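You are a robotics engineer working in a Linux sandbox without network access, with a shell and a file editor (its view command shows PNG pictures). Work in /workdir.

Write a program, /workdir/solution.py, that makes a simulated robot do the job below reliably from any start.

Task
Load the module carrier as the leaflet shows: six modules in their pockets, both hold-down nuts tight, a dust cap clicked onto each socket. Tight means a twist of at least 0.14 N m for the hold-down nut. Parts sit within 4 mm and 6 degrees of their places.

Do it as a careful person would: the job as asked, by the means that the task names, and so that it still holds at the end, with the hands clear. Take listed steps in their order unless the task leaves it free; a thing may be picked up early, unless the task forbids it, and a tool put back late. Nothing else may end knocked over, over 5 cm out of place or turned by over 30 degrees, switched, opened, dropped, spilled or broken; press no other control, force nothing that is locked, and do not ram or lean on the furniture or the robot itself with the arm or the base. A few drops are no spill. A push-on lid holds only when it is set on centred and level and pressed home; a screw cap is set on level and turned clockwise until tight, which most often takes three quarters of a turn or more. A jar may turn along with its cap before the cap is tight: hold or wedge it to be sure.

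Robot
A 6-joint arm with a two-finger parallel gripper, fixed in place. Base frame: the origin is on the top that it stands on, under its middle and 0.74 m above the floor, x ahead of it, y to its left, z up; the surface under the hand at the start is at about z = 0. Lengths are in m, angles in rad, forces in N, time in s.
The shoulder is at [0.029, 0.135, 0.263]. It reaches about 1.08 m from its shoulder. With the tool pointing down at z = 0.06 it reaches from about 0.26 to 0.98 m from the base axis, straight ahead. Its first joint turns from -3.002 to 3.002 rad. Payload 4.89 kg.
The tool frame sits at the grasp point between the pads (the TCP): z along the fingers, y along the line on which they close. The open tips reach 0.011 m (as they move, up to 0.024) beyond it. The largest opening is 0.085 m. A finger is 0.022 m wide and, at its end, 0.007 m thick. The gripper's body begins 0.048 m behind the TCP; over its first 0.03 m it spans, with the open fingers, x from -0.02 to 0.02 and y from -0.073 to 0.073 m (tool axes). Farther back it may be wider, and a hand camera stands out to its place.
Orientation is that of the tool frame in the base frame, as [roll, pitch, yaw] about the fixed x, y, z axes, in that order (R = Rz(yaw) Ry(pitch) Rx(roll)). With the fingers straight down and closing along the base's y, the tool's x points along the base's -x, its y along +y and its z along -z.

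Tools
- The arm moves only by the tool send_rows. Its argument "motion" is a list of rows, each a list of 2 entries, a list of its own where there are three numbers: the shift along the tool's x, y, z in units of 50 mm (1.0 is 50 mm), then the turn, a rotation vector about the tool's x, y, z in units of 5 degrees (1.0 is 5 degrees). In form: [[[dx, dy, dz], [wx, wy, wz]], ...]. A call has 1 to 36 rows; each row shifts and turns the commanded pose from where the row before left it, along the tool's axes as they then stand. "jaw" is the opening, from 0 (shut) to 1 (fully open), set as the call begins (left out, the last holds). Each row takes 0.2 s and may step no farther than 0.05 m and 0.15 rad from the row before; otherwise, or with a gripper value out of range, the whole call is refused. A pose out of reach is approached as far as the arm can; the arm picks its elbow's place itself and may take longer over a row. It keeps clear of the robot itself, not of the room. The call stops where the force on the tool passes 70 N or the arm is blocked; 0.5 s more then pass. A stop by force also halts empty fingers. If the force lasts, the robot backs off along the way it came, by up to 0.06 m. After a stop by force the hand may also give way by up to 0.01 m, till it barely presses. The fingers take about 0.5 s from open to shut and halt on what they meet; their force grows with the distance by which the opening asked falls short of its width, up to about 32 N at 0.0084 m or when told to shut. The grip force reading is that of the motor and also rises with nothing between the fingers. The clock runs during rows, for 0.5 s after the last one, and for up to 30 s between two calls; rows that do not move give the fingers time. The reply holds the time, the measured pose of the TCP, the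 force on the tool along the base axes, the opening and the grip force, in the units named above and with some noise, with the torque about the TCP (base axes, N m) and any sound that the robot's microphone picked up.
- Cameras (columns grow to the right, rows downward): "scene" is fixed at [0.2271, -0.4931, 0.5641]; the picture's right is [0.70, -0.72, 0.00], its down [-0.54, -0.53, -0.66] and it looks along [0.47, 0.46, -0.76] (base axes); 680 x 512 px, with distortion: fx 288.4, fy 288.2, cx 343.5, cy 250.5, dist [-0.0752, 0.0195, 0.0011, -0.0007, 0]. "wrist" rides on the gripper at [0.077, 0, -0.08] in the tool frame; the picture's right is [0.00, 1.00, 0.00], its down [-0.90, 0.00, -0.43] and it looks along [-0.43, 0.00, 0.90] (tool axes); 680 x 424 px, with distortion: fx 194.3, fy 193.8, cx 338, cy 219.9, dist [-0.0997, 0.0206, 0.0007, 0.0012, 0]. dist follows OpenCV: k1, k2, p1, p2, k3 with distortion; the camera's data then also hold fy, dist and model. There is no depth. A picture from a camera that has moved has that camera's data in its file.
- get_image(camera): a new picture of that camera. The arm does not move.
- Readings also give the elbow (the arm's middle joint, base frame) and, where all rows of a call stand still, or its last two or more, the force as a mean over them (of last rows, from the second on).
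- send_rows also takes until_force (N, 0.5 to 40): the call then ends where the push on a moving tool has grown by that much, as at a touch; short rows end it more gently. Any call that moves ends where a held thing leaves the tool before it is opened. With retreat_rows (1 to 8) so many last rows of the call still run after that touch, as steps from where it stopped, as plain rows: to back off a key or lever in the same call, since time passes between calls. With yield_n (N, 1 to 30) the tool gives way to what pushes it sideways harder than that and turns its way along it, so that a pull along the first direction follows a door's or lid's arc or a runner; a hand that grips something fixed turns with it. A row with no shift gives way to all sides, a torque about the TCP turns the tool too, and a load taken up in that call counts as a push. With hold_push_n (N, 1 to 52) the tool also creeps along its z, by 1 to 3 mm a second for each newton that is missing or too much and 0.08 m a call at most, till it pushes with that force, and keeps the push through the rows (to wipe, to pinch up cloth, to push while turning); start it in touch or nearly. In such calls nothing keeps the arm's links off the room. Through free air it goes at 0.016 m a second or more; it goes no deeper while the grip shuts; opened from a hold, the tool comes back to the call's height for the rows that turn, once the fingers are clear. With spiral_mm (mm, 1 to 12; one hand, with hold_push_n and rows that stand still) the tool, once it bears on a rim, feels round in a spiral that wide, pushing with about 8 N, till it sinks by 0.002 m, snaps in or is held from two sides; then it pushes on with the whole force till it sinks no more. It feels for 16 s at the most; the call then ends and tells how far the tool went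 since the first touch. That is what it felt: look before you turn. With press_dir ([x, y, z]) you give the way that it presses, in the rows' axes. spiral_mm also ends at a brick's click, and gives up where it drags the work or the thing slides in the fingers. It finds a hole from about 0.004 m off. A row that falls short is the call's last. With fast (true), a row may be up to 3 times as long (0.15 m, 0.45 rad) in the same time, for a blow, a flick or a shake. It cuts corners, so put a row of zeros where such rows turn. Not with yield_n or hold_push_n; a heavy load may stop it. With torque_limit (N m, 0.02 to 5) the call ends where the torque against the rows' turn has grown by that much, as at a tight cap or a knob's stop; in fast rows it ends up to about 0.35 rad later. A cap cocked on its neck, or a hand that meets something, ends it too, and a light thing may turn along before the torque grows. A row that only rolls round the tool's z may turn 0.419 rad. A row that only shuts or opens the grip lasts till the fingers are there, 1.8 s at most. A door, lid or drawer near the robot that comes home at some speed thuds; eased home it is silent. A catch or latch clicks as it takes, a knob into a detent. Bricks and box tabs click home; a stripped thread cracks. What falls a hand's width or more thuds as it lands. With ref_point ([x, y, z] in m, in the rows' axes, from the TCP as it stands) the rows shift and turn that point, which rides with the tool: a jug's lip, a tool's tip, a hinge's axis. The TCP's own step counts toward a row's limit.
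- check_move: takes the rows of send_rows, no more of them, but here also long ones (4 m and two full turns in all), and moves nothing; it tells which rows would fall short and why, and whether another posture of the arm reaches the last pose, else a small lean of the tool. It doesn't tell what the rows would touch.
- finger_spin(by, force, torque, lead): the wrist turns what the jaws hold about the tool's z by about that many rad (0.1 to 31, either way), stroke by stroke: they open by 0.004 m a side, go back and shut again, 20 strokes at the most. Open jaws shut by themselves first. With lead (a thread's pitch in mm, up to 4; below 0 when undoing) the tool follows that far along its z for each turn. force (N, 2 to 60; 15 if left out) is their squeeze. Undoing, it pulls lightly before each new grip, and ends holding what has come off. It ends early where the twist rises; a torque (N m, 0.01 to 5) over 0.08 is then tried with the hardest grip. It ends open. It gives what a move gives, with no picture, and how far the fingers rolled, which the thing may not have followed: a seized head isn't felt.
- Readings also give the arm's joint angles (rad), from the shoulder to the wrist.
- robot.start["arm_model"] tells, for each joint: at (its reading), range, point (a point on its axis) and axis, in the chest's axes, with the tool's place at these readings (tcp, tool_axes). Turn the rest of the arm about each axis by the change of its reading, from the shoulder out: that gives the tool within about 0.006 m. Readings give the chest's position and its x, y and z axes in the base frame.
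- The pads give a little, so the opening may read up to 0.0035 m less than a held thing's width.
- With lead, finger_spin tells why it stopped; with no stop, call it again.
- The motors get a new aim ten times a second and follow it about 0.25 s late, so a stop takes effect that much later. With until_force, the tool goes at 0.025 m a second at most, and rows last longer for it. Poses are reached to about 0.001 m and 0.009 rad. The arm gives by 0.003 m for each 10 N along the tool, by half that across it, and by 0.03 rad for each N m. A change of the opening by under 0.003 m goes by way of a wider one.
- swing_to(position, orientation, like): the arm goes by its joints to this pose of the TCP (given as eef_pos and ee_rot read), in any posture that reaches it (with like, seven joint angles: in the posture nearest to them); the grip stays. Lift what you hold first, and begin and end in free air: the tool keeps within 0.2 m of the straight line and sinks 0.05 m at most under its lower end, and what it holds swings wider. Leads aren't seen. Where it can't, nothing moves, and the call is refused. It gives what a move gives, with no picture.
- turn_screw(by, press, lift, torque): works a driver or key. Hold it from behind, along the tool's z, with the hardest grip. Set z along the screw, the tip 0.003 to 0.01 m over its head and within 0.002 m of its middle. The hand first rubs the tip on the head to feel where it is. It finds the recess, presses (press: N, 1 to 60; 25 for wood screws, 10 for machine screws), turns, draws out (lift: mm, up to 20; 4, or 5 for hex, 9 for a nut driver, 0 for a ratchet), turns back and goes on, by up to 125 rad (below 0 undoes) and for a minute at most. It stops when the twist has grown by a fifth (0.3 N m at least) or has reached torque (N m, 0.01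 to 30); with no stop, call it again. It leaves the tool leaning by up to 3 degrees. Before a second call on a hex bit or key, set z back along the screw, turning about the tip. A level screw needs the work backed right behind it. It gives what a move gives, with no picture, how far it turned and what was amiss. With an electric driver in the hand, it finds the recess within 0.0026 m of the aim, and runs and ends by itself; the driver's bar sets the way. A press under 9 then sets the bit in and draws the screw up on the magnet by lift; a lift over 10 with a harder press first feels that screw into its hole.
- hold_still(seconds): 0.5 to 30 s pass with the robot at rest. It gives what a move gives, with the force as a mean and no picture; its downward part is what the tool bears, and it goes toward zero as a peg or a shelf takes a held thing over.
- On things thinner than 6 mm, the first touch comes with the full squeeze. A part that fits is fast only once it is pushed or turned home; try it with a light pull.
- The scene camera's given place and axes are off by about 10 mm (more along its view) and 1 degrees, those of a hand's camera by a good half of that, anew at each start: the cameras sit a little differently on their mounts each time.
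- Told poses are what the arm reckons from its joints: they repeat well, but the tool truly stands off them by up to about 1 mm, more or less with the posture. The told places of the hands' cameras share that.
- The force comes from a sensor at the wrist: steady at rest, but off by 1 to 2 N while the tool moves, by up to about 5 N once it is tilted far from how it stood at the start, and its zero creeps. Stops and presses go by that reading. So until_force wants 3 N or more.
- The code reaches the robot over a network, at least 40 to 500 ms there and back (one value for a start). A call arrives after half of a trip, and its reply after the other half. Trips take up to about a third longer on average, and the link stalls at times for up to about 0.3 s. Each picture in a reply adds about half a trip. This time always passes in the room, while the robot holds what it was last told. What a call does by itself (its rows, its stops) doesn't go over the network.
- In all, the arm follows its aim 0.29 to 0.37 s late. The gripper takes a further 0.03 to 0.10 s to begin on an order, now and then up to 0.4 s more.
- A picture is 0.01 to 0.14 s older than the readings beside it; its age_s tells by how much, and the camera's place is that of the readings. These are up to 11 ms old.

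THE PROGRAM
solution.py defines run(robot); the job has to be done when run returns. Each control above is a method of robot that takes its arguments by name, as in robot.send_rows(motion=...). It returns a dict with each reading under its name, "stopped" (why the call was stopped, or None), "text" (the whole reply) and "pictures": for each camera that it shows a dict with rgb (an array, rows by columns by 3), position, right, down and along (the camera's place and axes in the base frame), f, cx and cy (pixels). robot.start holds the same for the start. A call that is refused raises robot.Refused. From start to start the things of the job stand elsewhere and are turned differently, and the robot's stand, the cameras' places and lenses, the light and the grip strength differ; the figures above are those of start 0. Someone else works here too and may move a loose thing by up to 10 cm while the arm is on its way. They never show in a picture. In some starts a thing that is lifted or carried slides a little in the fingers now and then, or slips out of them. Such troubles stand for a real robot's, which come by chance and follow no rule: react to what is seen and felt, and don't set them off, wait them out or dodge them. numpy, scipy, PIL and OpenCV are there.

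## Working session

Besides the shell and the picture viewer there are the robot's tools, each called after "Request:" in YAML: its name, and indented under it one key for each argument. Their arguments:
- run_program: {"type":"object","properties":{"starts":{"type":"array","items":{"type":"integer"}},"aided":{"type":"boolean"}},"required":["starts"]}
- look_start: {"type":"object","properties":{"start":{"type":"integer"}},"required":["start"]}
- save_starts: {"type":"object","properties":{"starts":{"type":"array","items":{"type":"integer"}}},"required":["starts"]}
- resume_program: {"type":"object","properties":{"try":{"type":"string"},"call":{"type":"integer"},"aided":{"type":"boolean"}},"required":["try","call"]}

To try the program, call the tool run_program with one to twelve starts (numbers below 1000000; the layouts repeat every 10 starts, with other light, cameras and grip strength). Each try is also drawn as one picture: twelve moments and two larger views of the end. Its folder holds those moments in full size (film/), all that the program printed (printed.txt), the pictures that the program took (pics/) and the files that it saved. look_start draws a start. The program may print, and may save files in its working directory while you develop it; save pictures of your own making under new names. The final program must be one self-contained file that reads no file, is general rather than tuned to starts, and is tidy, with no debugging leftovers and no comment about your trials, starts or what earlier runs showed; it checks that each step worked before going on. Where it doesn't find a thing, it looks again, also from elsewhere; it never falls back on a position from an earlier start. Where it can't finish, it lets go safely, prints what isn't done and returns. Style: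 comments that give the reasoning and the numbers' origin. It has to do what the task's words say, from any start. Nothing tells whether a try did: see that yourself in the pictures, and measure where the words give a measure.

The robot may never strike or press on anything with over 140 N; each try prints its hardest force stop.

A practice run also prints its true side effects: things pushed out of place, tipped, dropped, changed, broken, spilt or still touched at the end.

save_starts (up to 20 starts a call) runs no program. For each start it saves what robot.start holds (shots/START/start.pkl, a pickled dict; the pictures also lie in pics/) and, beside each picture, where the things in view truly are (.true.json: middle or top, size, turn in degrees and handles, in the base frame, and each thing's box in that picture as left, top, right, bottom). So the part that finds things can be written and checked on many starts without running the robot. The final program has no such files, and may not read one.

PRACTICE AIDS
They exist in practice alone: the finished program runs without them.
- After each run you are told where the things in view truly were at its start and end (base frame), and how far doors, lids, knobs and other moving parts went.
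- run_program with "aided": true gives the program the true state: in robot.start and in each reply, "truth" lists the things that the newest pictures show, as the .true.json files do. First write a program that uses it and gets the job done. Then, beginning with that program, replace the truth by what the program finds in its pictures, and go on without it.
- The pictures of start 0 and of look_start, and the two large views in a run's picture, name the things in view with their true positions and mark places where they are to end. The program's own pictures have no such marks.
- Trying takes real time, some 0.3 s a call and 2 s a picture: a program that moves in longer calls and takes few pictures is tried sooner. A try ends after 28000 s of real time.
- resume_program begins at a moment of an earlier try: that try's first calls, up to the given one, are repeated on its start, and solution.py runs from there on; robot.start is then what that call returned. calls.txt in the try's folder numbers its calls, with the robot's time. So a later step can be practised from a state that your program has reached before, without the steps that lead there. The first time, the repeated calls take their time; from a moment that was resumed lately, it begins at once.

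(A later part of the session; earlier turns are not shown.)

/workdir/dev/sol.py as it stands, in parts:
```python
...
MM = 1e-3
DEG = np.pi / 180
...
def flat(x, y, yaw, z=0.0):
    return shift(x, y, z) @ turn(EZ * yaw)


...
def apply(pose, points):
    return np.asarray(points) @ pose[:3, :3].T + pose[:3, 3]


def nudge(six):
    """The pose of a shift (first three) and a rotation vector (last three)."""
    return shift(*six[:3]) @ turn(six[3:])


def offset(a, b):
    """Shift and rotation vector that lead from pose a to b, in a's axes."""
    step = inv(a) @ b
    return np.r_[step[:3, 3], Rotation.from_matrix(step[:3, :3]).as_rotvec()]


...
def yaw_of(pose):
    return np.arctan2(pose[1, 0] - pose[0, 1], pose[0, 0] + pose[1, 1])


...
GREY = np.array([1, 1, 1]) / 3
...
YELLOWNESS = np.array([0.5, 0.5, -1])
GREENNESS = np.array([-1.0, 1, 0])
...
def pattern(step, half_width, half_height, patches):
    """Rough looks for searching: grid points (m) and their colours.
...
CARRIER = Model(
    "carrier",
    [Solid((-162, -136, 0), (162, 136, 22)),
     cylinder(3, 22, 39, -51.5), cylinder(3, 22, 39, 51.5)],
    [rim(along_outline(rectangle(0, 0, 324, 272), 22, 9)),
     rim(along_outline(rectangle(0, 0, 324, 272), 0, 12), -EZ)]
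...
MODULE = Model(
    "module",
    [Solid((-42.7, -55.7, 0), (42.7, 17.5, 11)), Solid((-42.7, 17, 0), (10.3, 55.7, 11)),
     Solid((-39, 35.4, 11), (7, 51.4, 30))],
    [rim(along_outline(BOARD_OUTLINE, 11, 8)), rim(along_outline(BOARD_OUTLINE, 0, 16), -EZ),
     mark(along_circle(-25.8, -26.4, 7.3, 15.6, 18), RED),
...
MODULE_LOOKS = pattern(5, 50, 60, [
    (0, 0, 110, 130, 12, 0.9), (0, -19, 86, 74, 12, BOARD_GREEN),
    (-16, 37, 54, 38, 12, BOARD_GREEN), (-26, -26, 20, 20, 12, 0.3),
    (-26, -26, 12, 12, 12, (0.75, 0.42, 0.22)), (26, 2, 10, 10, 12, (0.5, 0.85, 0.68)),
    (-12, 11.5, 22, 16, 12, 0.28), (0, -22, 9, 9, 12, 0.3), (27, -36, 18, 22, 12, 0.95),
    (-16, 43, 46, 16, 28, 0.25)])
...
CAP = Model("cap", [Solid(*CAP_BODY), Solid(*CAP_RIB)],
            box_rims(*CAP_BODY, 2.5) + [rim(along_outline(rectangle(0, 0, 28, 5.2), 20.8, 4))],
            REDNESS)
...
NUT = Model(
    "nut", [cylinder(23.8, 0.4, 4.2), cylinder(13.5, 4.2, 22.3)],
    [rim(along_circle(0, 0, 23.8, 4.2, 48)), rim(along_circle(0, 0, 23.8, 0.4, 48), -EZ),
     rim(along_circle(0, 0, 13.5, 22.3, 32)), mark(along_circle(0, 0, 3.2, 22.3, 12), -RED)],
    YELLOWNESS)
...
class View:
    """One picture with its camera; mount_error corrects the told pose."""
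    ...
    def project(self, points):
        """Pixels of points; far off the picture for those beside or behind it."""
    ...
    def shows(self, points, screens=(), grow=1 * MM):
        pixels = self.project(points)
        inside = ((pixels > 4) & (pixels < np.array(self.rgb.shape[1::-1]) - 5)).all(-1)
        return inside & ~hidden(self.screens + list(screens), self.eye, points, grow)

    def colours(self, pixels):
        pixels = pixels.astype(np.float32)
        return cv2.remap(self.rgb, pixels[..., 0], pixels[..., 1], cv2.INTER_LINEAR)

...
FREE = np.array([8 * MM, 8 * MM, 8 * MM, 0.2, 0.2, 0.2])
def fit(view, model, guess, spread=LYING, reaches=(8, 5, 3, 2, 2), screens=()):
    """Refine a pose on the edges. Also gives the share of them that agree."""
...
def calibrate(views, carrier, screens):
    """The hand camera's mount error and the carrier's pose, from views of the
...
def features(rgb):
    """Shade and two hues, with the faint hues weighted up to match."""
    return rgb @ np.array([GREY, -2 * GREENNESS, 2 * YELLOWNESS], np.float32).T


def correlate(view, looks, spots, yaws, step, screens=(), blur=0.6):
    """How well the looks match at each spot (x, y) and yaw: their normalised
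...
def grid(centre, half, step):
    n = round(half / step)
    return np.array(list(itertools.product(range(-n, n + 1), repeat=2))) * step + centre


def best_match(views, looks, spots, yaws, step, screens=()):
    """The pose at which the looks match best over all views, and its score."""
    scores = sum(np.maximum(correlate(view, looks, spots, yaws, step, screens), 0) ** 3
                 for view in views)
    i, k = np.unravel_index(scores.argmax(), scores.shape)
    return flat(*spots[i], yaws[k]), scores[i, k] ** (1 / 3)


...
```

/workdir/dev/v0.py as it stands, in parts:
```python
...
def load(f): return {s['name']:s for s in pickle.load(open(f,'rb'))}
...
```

View /workdir/pics/all_a.png

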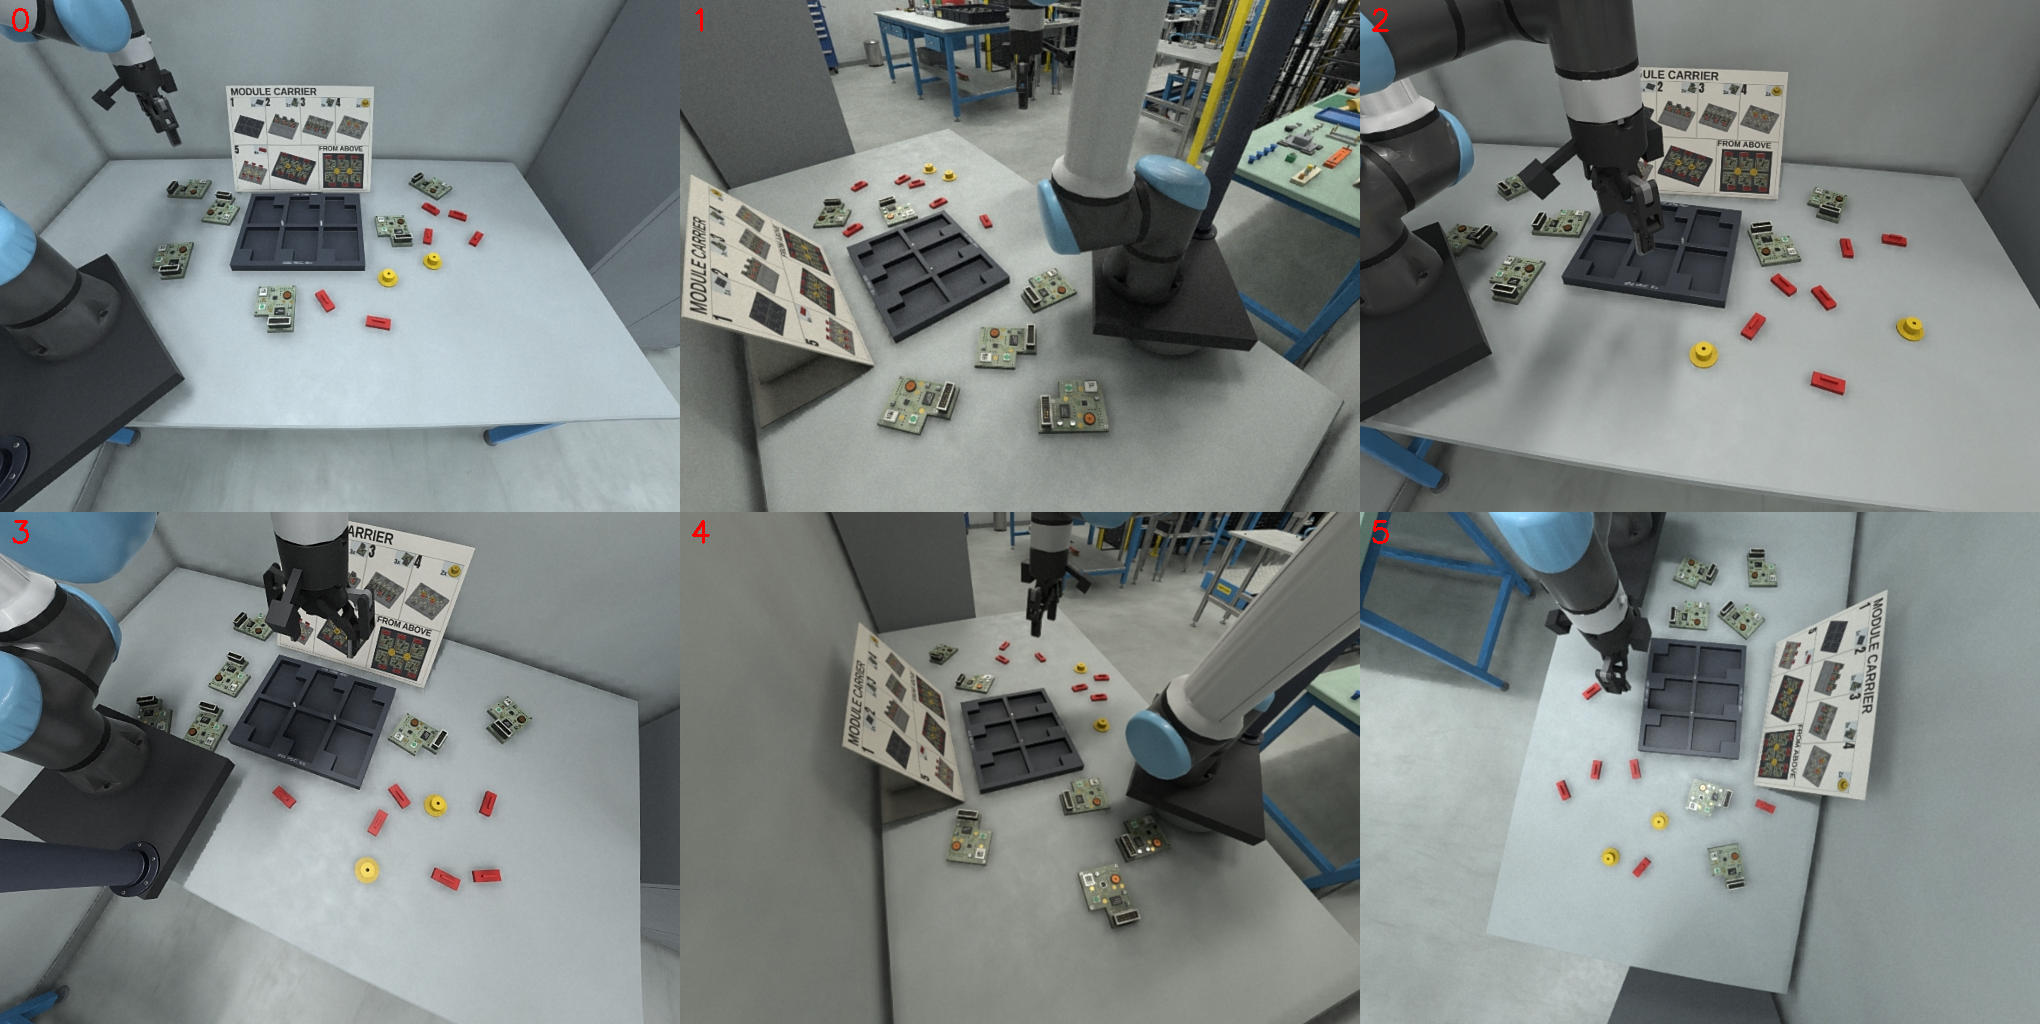

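View /workdir/pics/all_b.png

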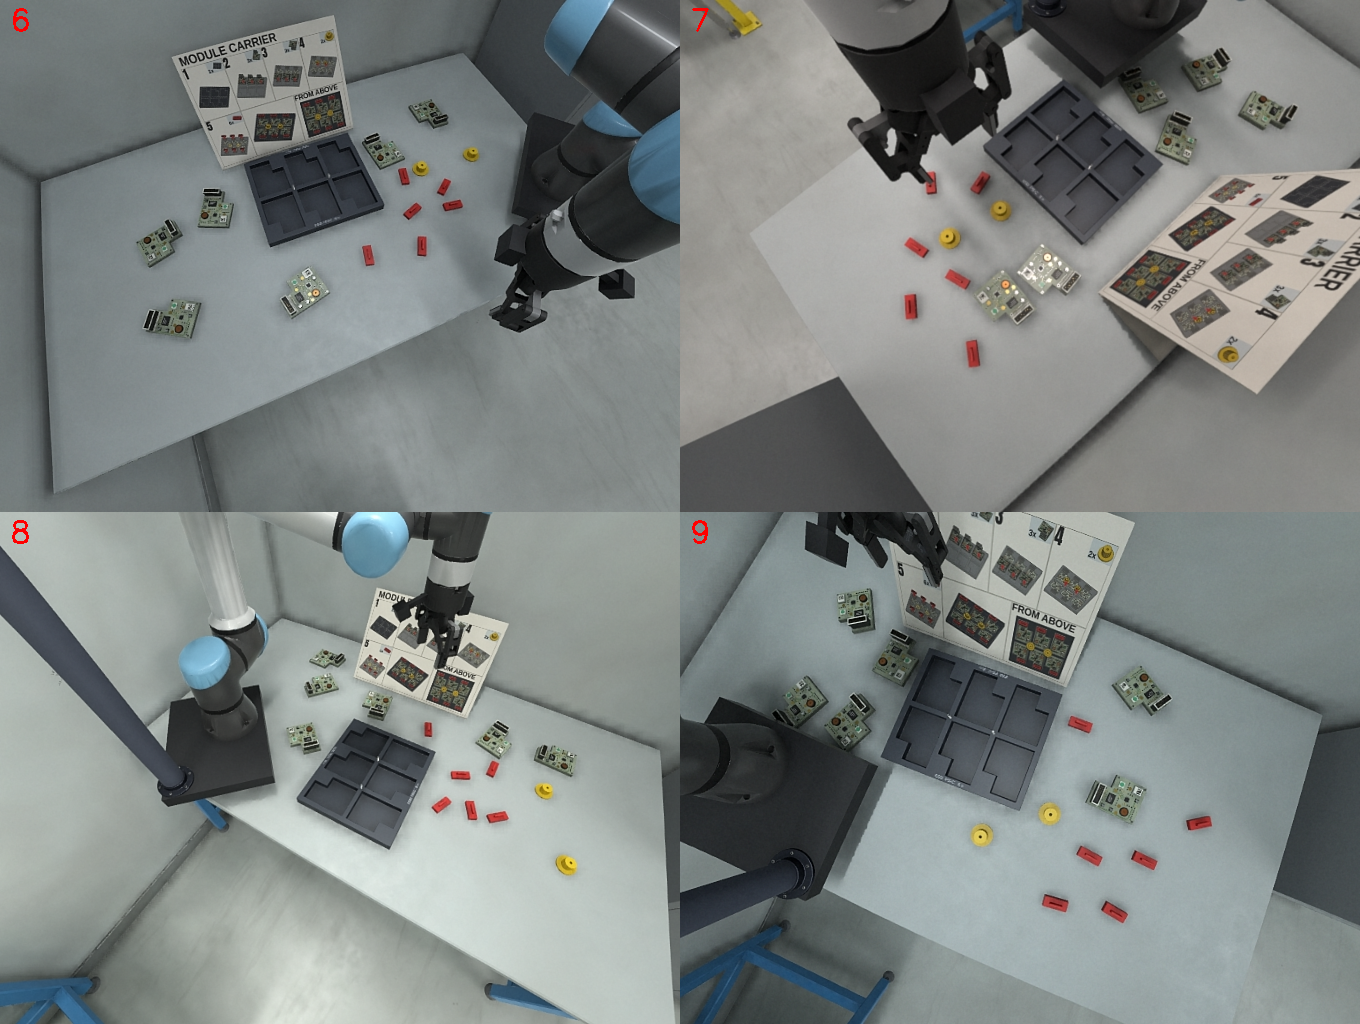

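```bash
cd /workdir/dev; cat mk.sh; ./mk.sh; cat > t4.py <<'E'
import os; os.environ['OMP_NUM_THREADS']='1'
from sol import *
from v0 import load
import time
np.set_printoptions(precision=2,suppress=True,linewidth=200)
for run in ('003_start10','002_start0'):
    S=load(f'../runs/{run}/shots.pkl')
    print(run,[(k,tuple(np.round(v['position'],2))) for k,v in S.items()][:0], list(S))
    V={k:View(v,v['tool']['opening']) for k,v in S.items() if 'scene' not in k}
    for names in (['car0','car1','car2','car3'],['carn0','carn1','carn2','carn3'],['car0','car1','car2','car3','carn0','carn1','carn2','carn3'],['car0','car2','carn1','carn3']):
        if not all(n in V for n in names): continue
        t=time.time()
        m,C=calibrate([V[n] for n in names],flat(0.56,-0.03,-43*DEG),[])
        print(names,m*1e3,C[:2,3]*1e3,yaw_of(C)/DEG,'%.1fs'%(time.time()-t),[round(fit(V[n],CARRIER,C)[1],2) for n in names])
E
python3 t4.py; cat e2.py | head -60
```

```text
#!/bin/bash
cd /workdir/src; cat p[0-9]*.py > /workdir/solution.py; cp /workdir/solution.py /workdir/dev/sol.py
003_start10 [] ['mod0', 'modv0', 'mod1', 'modv1', 'mod2', 'modv2', 'mod3', 'modv3', 'mods0', 'mods1', 'mods2', 'mods3', 'sock0', 'sock1', 'car0', 'carn0', 'car1', 'carn1', 'car2', 'carn2', 'car3', 'carn3', 'cap0', 'cap1', 'cap2', 'cap3', 'caps0', 'caps1', 'nut0', 'nut1', 'nut2', 'nuts', 'jaw1.00', 'jaw0.75', 'jaw0.50', 'jaw0.25', 'jaw0.12', 'jaw0.00', 'plate0', 'plate1', 'plate2', 'plate3', 'plate4', 'scene']
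['car0', 'car1', 'car2', 'car3'] [ 7.77 -1.46  3.21  0.79 10.34 -0.83] [553.05 -35.33] -44.2472464802587 0.3s [0.97, 0.99, 0.98, 0.98]
['carn0', 'carn1', 'carn2', 'carn3'] [ 7.62 -1.71  3.38  0.47 11.4  -1.91] [553.03 -35.46] -44.17845313896573 0.3s [0.91, 0.85, 0.94, 0.86]
['car0', 'car1', 'car2', 'car3', 'carn0', 'carn1', 'carn2', 'carn3'] [ 7.82 -1.73  3.35  0.01 10.08  0.66] [553.04 -35.4 ] -44.33796983453282 0.5s [0.97, 0.99, 0.98, 0.98, 0.91, 0.85, 0.93, 0.86]
['car0', 'car2', 'carn1', 'carn3'] [ 7.98 -1.77  3.3  -0.53  9.12  1.79] [552.92 -35.36] -44.41735079551439 0.3s [0.97, 0.98, 0.85, 0.86]
002_start0 [] ['a', 'mod0', 'mod1', 'mod2', 'mod3', 'modv', 'car0', 'car1', 'car2', 'leaf', 'cap0', 'cap1', 'cap2', 'nut0', 'nut1', 'closed', 'touch']
def run(robot):
    x=X(robot); D=np.radians
    m=[0.354,-0.177,0.012]
    x.go([0.4,-0.15,0.2],down(D(180)))
    for k,y in enumerate([48,138,228,318]):
        x.look('mod%d'%k,m,0.125,D(y))
        x.look('modv%d'%k,m,0.15,D(y),D(25))
    x.look('mods0',m,0.16,D(318),D(-30))
    x.look('mods1',m,0.16,D(228),D(-30))
    x.look('mods2',m,0.16,D(138),D(-30))
    x.look('mods3',m,0.16,D(48),D(-30))
    sk=[0.333,-0.221,0.03]
    x.look('sock0',sk,0.115,D(48),D(0))
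    x.look('sock1',sk,0.115,D(138),D(0))
    x.go([0.45,-0.1,0.15],down(D(138)))
    c=np.array([0.553,-0.035,0.02])
    for k,y in enumerate([45,135,225,315]):
        x.look('car%d'%k,c,0.24,D(y))
        x.look('carn%d'%k,c,0.14,D(y))
    x.go([0.45,-0.25,0.15],down(D(257)))
    for k,y in enumerate([347,257,167,77]):
        x.look('cap%d'%k,[0.487,-0.36,0.015],0.12,D(y-43))
    x.look('caps0',[0.487,-0.36,0.015],0.14,D(124),D(-30))
    x.look('caps1',[0.487,-0.36,0.015],0.14,D(214),D(-30))
    x.go(x.p+[0,0,0.05])
    for k,y in enumerate([300,210,120]):
        x.look('nut%d'%k,[0.593,-0.301,0.015],0.12,D(y))
    x.look('nuts',[0.593,-0.301,0.015],0.14,D(150),D(-30))
    x.go([0.55,-0.45,0.15],down(D(180)))
    for j in [1,0.75,0.5,0.25,0.12,0]:
        x.go(x.p,jaw=j,still=4); x.shot('jaw%.2f'%j)
    x.go([0.3,-0.3,0.2],down(D(135)),jaw=1)
    for k,(p,y) in enumerate([([0.3,-0.3,0.2],-45+360),([0.2,-0.35,0.1],290),([0.4,-0.1,0.1],350)]):
        x.go(p,down(D(y))); x.shot('plate%d'%k)
    x.go([0.4,0.1,0.2],down(D(180)))
    for k,(p,y) in enumerate([([0.35,0.3,0.2],45),([0.2,0.35,0.12],70)]):
        x.go(p,down(D(y))); x.shot('plate%d'%(k+3))
    x.shot('scene','scene')
    x.save()
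```

```bash
cd /workdir/dev; cat > t5.py <<'E'
import os; os.environ['OMP_NUM_THREADS']='1'
from sol import *
from v0 import load
import time
np.set_printoptions(precision=2,suppress=True,linewidth=200)
rng=np.random.default_rng(0)
S=load(f'../runs/003_start10/shots.pkl')
m=np.array([7.82,-1.73,3.35,0.01,10.08,0.66])*1e-3
V={k:View(v,v['tool']['opening'],m) for k,v in S.items() if 'scene' not in k}
for model,P,pre in ((MODULE,flat(0.35442,-0.17759,137.96*DEG),('mod','sock','car')),(CAP,flat(0.48729,-0.35996,-56.02*DEG),('cap','car0','car1')),(NUT,flat(0.59333,-0.30083,0),('nut','car0','car1'))):
    for k,v in V.items():
        if not k.startswith(pre): continue
        t=time.time()
        out=[]
        for i in range(6):
            p,s=fit(v,model,P@flat(*rng.normal(0,0.003,2),rng.normal(0,0.06)))
            out.append(np.r_[offset(P,p)[[0,1,5]]*[1e3,1e3,57.3],s])
        out=np.array(out); t=(time.time()-t)/6
        o2=[]
        for i in range(6):
            p,s=fit(v,model,P@nudge(rng.normal(0,1,6)*[.002,.002,.002,.04,.04,.04]),FREE)
            o2.append(np.r_[offset(P,p)*[1e3,1e3,1e3,57.3,57.3,57.3],s])
        o2=np.array(o2)
        print('%-6s d=%.2f'%(k,np.linalg.norm(v.eye-P[:3,3])),np.median(out,0),'sd',np.ptp(out,axis=0)[:3].max().round(2),'| free',np.median(o2,0),'sd',np.ptp(o2,axis=0)[:3].max().round(2),'t %.2f'%t)
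E
python3 t5.py
```

```text
mod0   d=0.13 [ 0.   -0.32 -0.05  0.85] sd 0.02 | free [-0.02 -0.13 -0.26  0.28  0.03 -0.07  0.88] sd 0.04 t 0.02
modv0  d=0.16 [ 0.03 -0.21 -0.01  0.99] sd 0.01 | free [ 0.04 -0.3  -0.28 -0.6   0.08 -0.05  0.99] sd 0.02 t 0.02
mod1   d=0.13 [0.22 0.1  0.06 0.86] sd 5.57 | free [ 0.28  0.2  -0.11  0.39 -0.25 -0.13  0.88] sd 0.01 t 0.02
modv1  d=0.16 [ 0.2  -0.02 -0.06  0.95] sd 0.03 | free [ 0.26 -0.02 -0.11 -0.14 -0.28 -0.13  0.96] sd 0.04 t 0.02
mod2   d=0.13 [ 0.02  0.05 -0.    0.8 ] sd 9.06 | free [-0.08  0.08 -0.3   0.17  0.26 -0.03  0.81] sd 4.18 t 0.02
modv2  d=0.16 [ 0.15  0.38 -0.03  0.96] sd 9.17 | free [ 0.27  0.39  0.07  0.04 -0.54 -0.11  0.96] sd 0.02 t 0.02
mod3   d=0.14 [-0.41  0.07  0.04  0.92] sd 4.57 | free [-0.38  0.11 -0.1   0.09  0.    0.05  0.93] sd 0.02 t 0.01
modv3  d=0.14 [-0.37  0.18  0.05  0.91] sd 0.01 | free [-0.31  0.24 -0.29  0.1   0.03  0.03  0.92] sd 0.02 t 0.01
mods0  d=0.14 [-0.35 -0.13  0.07  0.91] sd 4.78 | free [-0.23 -0.08 -0.35  0.03 -0.02  0.05  0.92] sd 0.02 t 0.02
mods1  d=0.16 [ 0.25  0.12 -0.1   0.91] sd 0.06 | free [ 0.13 -0.53 -0.82  0.26 -0.04 -0.13  0.96] sd 10.81 t 0.02
mods2  d=0.16 [0.   0.25 0.09 0.76] sd 0.05 | free [-0.38 -0.33 -0.61  0.01 -0.21  0.11  0.86] sd 0.08 t 0.02
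mods3  d=0.16 [0.12 0.27 0.14 0.78] sd 0.04 | free [-0.33 -0.35 -0.68  0.05 -0.2   0.11  0.86] sd 0.11 t 0.02
sock0  d=0.16 [0.09 0.23 0.08 0.78] sd 0.03 | free [-0.35 -0.48 -0.72 -0.01 -0.28  0.11  0.86] sd 0.06 t 0.02
sock1  d=0.14 [0.48 0.19 0.08 0.83] sd 7.63 | free [ 0.45  0.19 -0.48  0.15 -0.23  0.05  0.89] sd 0.01 t 0.02
car0   d=0.42 [-1.54 -1.11  0.05  0.81] sd 0.08 | free [-0.97  1.35 -1.49  0.46 -0.3   0.03  0.86] sd 0.95 t 0.01
carn0  d=0.34 [-0.48  0.06 -0.73  0.  ] sd 10.24 | free [ 0.35  0.98  0.12  0.03 -1.58  0.07  0.  ] sd 6.14 t 0.00
car1   d=0.35 [-1.21 -0.57  0.33  0.9 ] sd 0.05 | free [-1.58  1.13 -1.31  0.27 -0.43  0.03  0.87] sd 0.35 t 0.02
carn1  d=0.29 [-1.34 -0.24  0.07  0.87] sd 8.32 | free [-1.77  1.29 -1.6  -0.63  0.01 -0.    0.9 ] sd 9.34 t 0.01
car2   d=0.27 [-1.7  -1.22  0.    0.57] sd 7.87 | free [-2.02  1.96  3.8   3.7  -1.91  0.88  0.55] sd 8.48 t 0.01
carn2  d=0.23 [-2.69  0.76  2.35  0.  ] sd 6.42 | free [-1.08 -1.28  0.37 -2.71  0.16  0.52  0.  ] sd 9.43 t 0.00
car3   d=0.36 [-2.54 -0.58 -0.15  0.96] sd 0.04 | free [-1.71  0.81 -1.12  0.72 -0.41 -0.09  0.97] sd 0.28 t 0.02
carn3  d=0.29 [-2.58 -0.52 -0.04  0.86] sd 0.05 | free [-3.02 -1.7   0.58 -0.41  0.47 -0.15  0.7 ] sd 6.95 t 0.02
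car0   d=0.48 [-1.67 -0.31 -0.75  0.  ] sd 11.14 | free [ 0.52 -0.9  -0.81 -2.1   0.49  0.27  0.  ] sd 5.21 t 0.00
car1   d=0.47 [1.23 3.12 5.76 0.8 ] sd 5.76 | free [-0.64  1.18  0.26 -0.28  1.54  0.59  0.  ] sd 7.07 t 0.01
cap0   d=0.13 [-0.34  0.15  0.19  0.85] sd 0.06 | free [-0.97  0.62 -1.69  2.02  0.63  0.15  0.94] sd 1.04 t 0.02
cap1   d=0.13 [ 0.45 -0.11 -0.05  0.98] sd 10.06 | free [ 0.56  0.56 -1.31  0.79 -0.34 -0.13  0.99] sd 1.12 t 0.02
cap2   d=0.13 [ 0.55 -0.04 -0.13  0.79] sd 0.04 | free [ 1.18 -0.48 -1.17 -2.05  1.32 -0.3   0.88] sd 4.63 t 0.01
cap3   d=0.13 [-0.26  0.17  0.37  0.88] sd 0.03 | free [ -0.2   -7.04 -10.66  -5.6   -0.34   0.1    0.68] sd 17.32 t 0.02
caps0  d=0.14 [ 0.32 -0.1   0.15  0.92] sd 0.04 | free [ 0.26 -0.25 -0.62 -0.47  1.29 -0.03  1.  ] sd 0.08 t 0.01
caps1  d=0.15 [ 0.11 -0.73  0.92  0.9 ] sd 0.09 | free [ 0.21  1.84 -1.16  2.98 -0.09 -0.01  0.97] sd 0.08 t 0.01
car0   d=0.41 [ 1.29  0.85 -0.8   0.81] sd 11.64 | free [ 0.72 -4.74 -3.43 -1.46  0.65 -0.99  0.83] sd 4.81 t 0.01
car1   d=0.43 [1.06 1.19 0.52 0.97] sd 28.45 | free [ 2.79 -2.96 -2.28 -1.59 -1.42 -6.4   0.97] sd 2.29 t 0.01
nut0   d=0.13 [ 0.1  -0.12 -1.28  1.  ] sd 18.25 | free [-0.02  0.22 -0.6   0.39  0.04 -2.74  1.  ] sd 0.05 t 0.01
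nut1   d=0.13 [-0.05  0.03  0.4   0.99] sd 7.22 | free [ 0.18  0.11 -0.4   0.05 -0.27  1.95  0.99] sd 0.22 t 0.02
nut2   d=0.13 [-0.08  0.13  4.43  1.  ] sd 9.23 | free [ 0.   -0.12 -0.38 -0.38 -0.04  2.07  1.  ] sd 0.2 t 0.02
nuts   d=0.14 [-0.32  0.18  2.67  0.94] sd 18.39 | free [ 0.6  -0.54 -0.76 -0.36  0.19 -1.98  0.93] sd 0.15 t 0.02
```

```bash
cd /workdir/dev; cat > t6.py <<'E'
import os; os.environ['OMP_NUM_THREADS']='1'
from sol import *
from v0 import load,grid as G
import pickle,json
S=load(f'../runs/003_start10/shots.pkl')
m=np.array([7.82,-1.73,3.35,0.01,10.08,0.66])*1e-3
V={k:View(v,v['tool']['opening'],m) for k,v in S.items() if 'scene' not in k}
P=flat(0.35442,-0.17759,137.96*DEG)
def ortho(v,P,res=0.5,z=0.012):
    X,Y=np.meshgrid(np.arange(-60,60,res),np.arange(70,-70,-res))
    pts=apply(P,np.dstack([X*MM,Y*MM,X*0+z]))
    return np.clip(v.colours(v.project(pts))*1.3,0,255).astype(np.uint8)
ims=[ortho(V[k],P) for k in ('modv0','modv1','modv2','modv3','car1','car3')]
# from start pictures
for i in range(20):
    s=pickle.load(open(f'../shots/{i}/start.pkl','rb'))
    v=View(s['pictures']['wrist'],s['opening'])
    T=[a for a in json.load(open(f'../shots/{i}/pics/000_wrist.true.json'))['things'] if 'control' in a['name']]
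    T.sort(key=lambda a:np.linalg.norm(a['centre']-v.eye))
    for a in T[:1]:
        ims.append(ortho(v,flat(*a['centre'][:2],a['yaw']*DEG)))
G(ims[:24],6,'../pics/modo.png')
E
python3 t6.py
```

```text
(no output)
```

View /workdir/pics/modo.png

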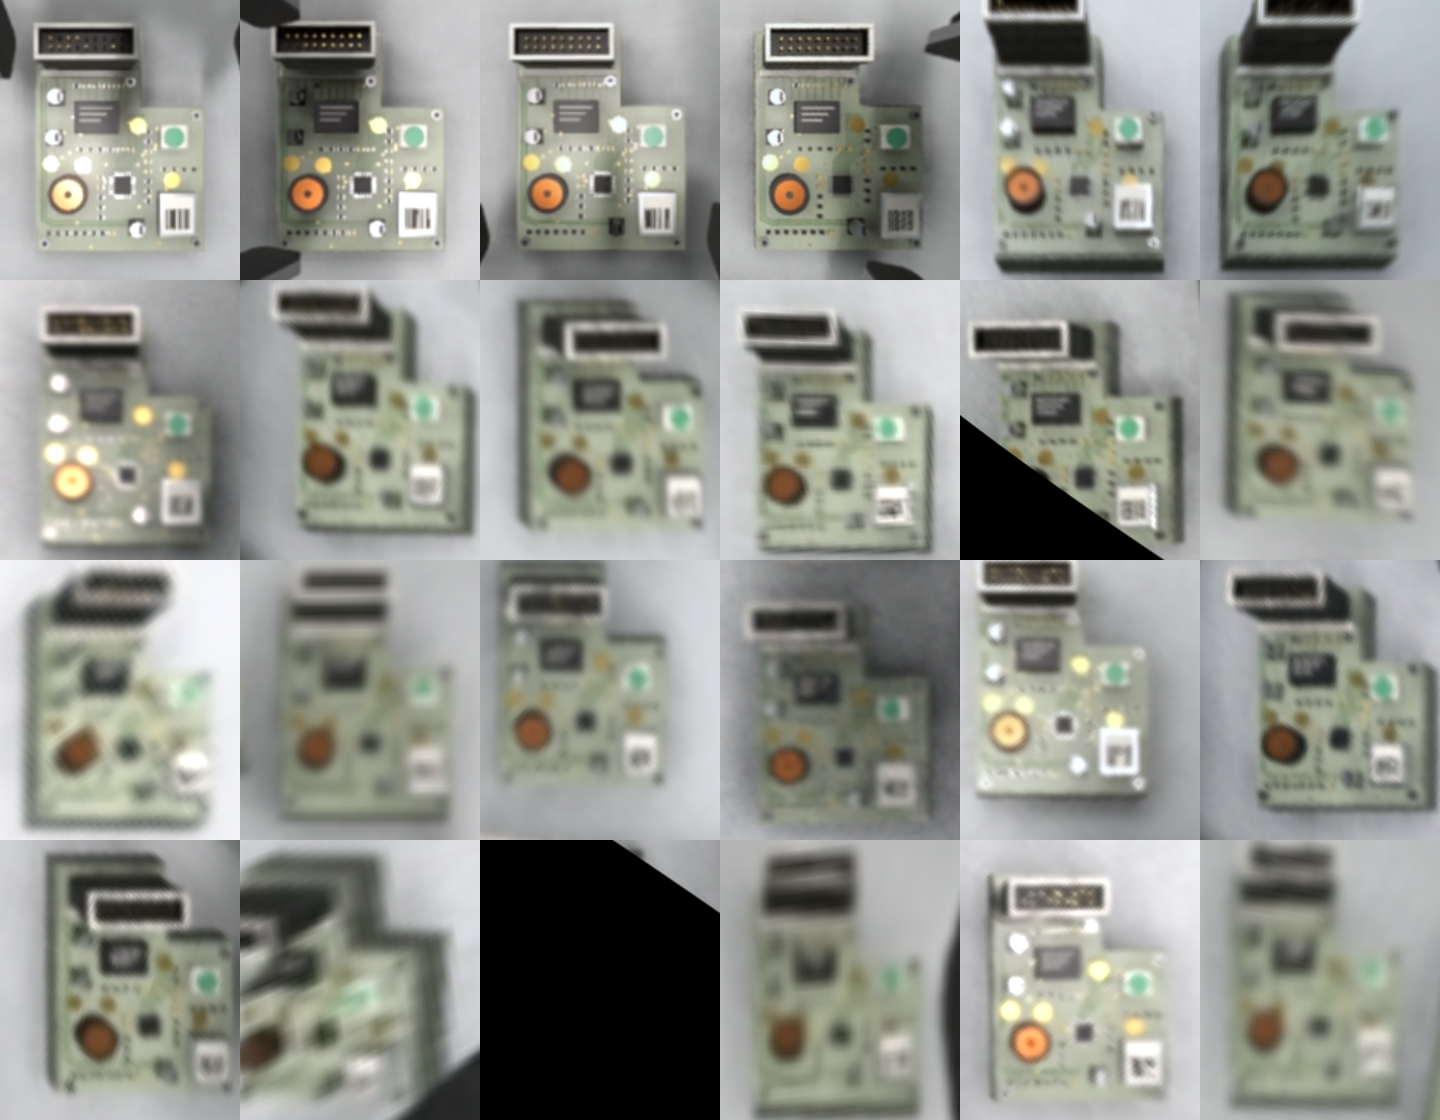

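```bash
cd /workdir/dev; cat > t7.py <<'E'
import os; os.environ['OMP_NUM_THREADS']='1'
import sol
from sol import *
import pickle,json,time
np.set_printoptions(precision=2,suppress=True,linewidth=200)
D=[]
for i in range(20):
    s=pickle.load(open(f'../shots/{i}/start.pkl','rb'))
    for c in ('scene','wrist'):
        v=View(s['pictures'][c],s['opening'] if c=='wrist' else None)
        TT=json.load(open(f'../shots/{i}/pics/000_{c}.true.json'))['things']
        for a in TT:
            if 'control' not in a['name']: continue
            P=flat(*a['centre'][:2],a['yaw']*DEG)
            d=np.linalg.norm(a['centre']-v.eye); 
            if v.shows(apply(P,MODULE.hull)).mean()<0.8 or v.eye[2]/d<0.5: continue
            p,sc=best_match([v],MODULE_LOOKS,grid(P[:2,3],0.03,0.002),[a['yaw']*DEG],0.002)
            D.append((i,c,v,p,d))
print(len(D))
pickle.dump(D,open('/tmp/D.pkl','wb'))
X,Y=np.meshgrid(np.arange(-55,56,1),np.arange(65,-66,-1))
A=np.array([np.minimum(v.colours(v.project(apply(p,np.dstack([X*MM,Y*MM,X*0+.013])))),190) for i,c,v,p,d in D])
M=np.median(A,0)
cv2.imwrite('../pics/mean.png',cv2.resize(np.hstack([M*1.3,A.std(0)*4]).clip(0,255).astype(np.uint8)[...,::-1],None,fx=5,fy=5))
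for n,(x,y) in dict(coil=(-26,-26),green=(26,2),chip=(-12,11),chip2=(1,-22),label=(27,-36),board=(-5,-8),board2=(-10,-50),board3=(20,-10),table=(30,40),table2=(0,-64),sock=(-16,43),gold=(-18,-12)).items():
    print(n,M[65-y,x+55]/150, features(A[:,65-y,x+55]).std(0))
E
python3 t7.py
```

```text
182
coil [0.55 0.37 0.24] [33.31 34.46 36.37]
green [0.76 0.92 0.78] [25.84 27.91  7.29]
chip [0.44 0.43 0.42] [22.93  3.32  4.58]
chip2 [0.41 0.43 0.37] [30.88  5.47  9.67]
label [0.9  0.89 0.85] [31.7   5.1   6.86]
board [0.83 0.86 0.74] [23.97  4.54  7.19]
board2 [0.85 0.87 0.77] [26.08  3.64  7.26]
board3 [0.84 0.87 0.76] [22.06  8.16  7.1 ]
table [0.95 0.96 0.97] [26.74  2.64  3.59]
table2 [0.87 0.87 0.87] [36.22  5.25  9.83]
sock [0.3  0.31 0.28] [32.01  4.45  5.55]
gold [0.75 0.74 0.59] [31.52 10.9  23.94]
```

View /workdir/pics/mean.png

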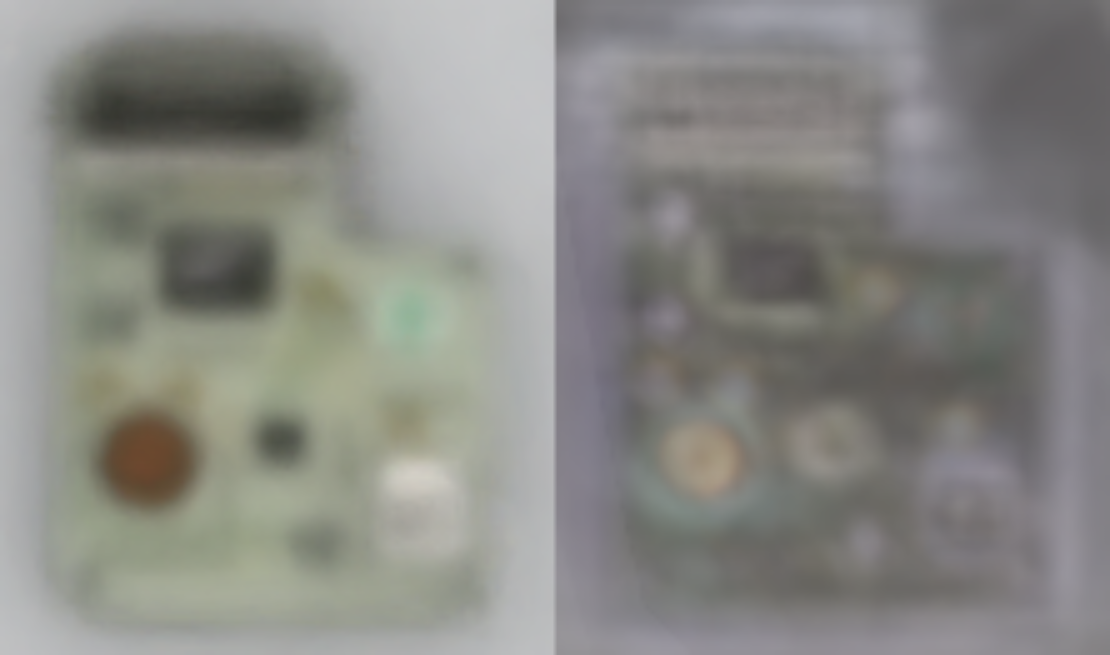

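```bash
cd /workdir/dev; cat > t8.py <<'E'
import os; os.environ['OMP_NUM_THREADS']='1'
import sol
from sol import *
import pickle,json,time
np.set_printoptions(precision=2,suppress=True,linewidth=200)
D=pickle.load(open('/tmp/D.pkl','rb'))
G=(0.81,0.85,0.73)
L=pattern(4, 48, 60, [
    (30,42,40,40,12,0.93),(0, -19, 86, 74, 12, G),
    (-16, 30, 54, 26, 12, G), (-26, -26, 18, 18, 14, (0.45,0.38,0.3)),
    (-26, -26, 11, 11, 14, (0.62, 0.4, 0.25)), (26, 2, 10, 10, 14, (0.72, 0.95, 0.79)),
    (-12, 11.5, 22, 16, 14, 0.42), (0.5, -22, 8, 8, 12, 0.42), (28, -36, 16, 20, 14, 0.92),
    (-16, 43, 46, 16, 24, 0.32)])
print(len(L[0]))
for wg,wy in ((2,2),(4,4),(6,4),(6,6),(9,7)):
    sol.features=lambda rgb: rgb@np.array([GREY,-wg*GREENNESS,wy*YELLOWNESS],np.float32).T
    tp=[];wr=[];co=[]
    for i,c,v,p,d in D[::2]:
        y=yaw_of(p)
        tp.append(best_match([v],L,grid(p[:2,3],0.004,0.002),[y],0.002)[1])
        s=correlate(v,L,grid(p[:2,3]+0.003,0.04,0.008),y+0.06+np.arange(36)*10*DEG,0.004,(),1.0)
        co.append(s[:,[0,-1]].max()); wr.append(s[:,3:-3].max())
    tp,wr,co=map(np.array,(tp,wr,co))
    print(wg,wy,'true',np.percentile(tp,[0,5,25,50,90]),'coarse',np.percentile(co,[0,5,25,50,90]),'wrong',np.percentile(wr,[50,90,100]),'gap',np.percentile(co-wr,[0,5,50]))
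E
python3 t8.py
```

```text
599
2 2 true [0.14 0.36 0.5  0.57 0.69] coarse [0.17 0.39 0.5  0.56 0.65] wrong [0.43 0.49 0.52] gap [-0.25 -0.05  0.12]
4 4 true [0.09 0.36 0.56 0.61 0.72] coarse [0.13 0.43 0.54 0.58 0.67] wrong [0.4  0.44 0.48] gap [-0.22  0.04  0.19]
6 4 true [0.07 0.32 0.58 0.63 0.73] coarse [0.14 0.44 0.55 0.59 0.67] wrong [0.4  0.44 0.48] gap [-0.21  0.05  0.2 ]
6 6 true [0.08 0.36 0.58 0.64 0.73] coarse [0.14 0.45 0.57 0.61 0.68] wrong [0.43 0.47 0.52] gap [-0.21  0.05  0.19]
9 7 true [0.07 0.32 0.6  0.67 0.75] coarse [0.14 0.48 0.58 0.62 0.69] wrong [0.45 0.49 0.52] gap [-0.2   0.04  0.19]
```

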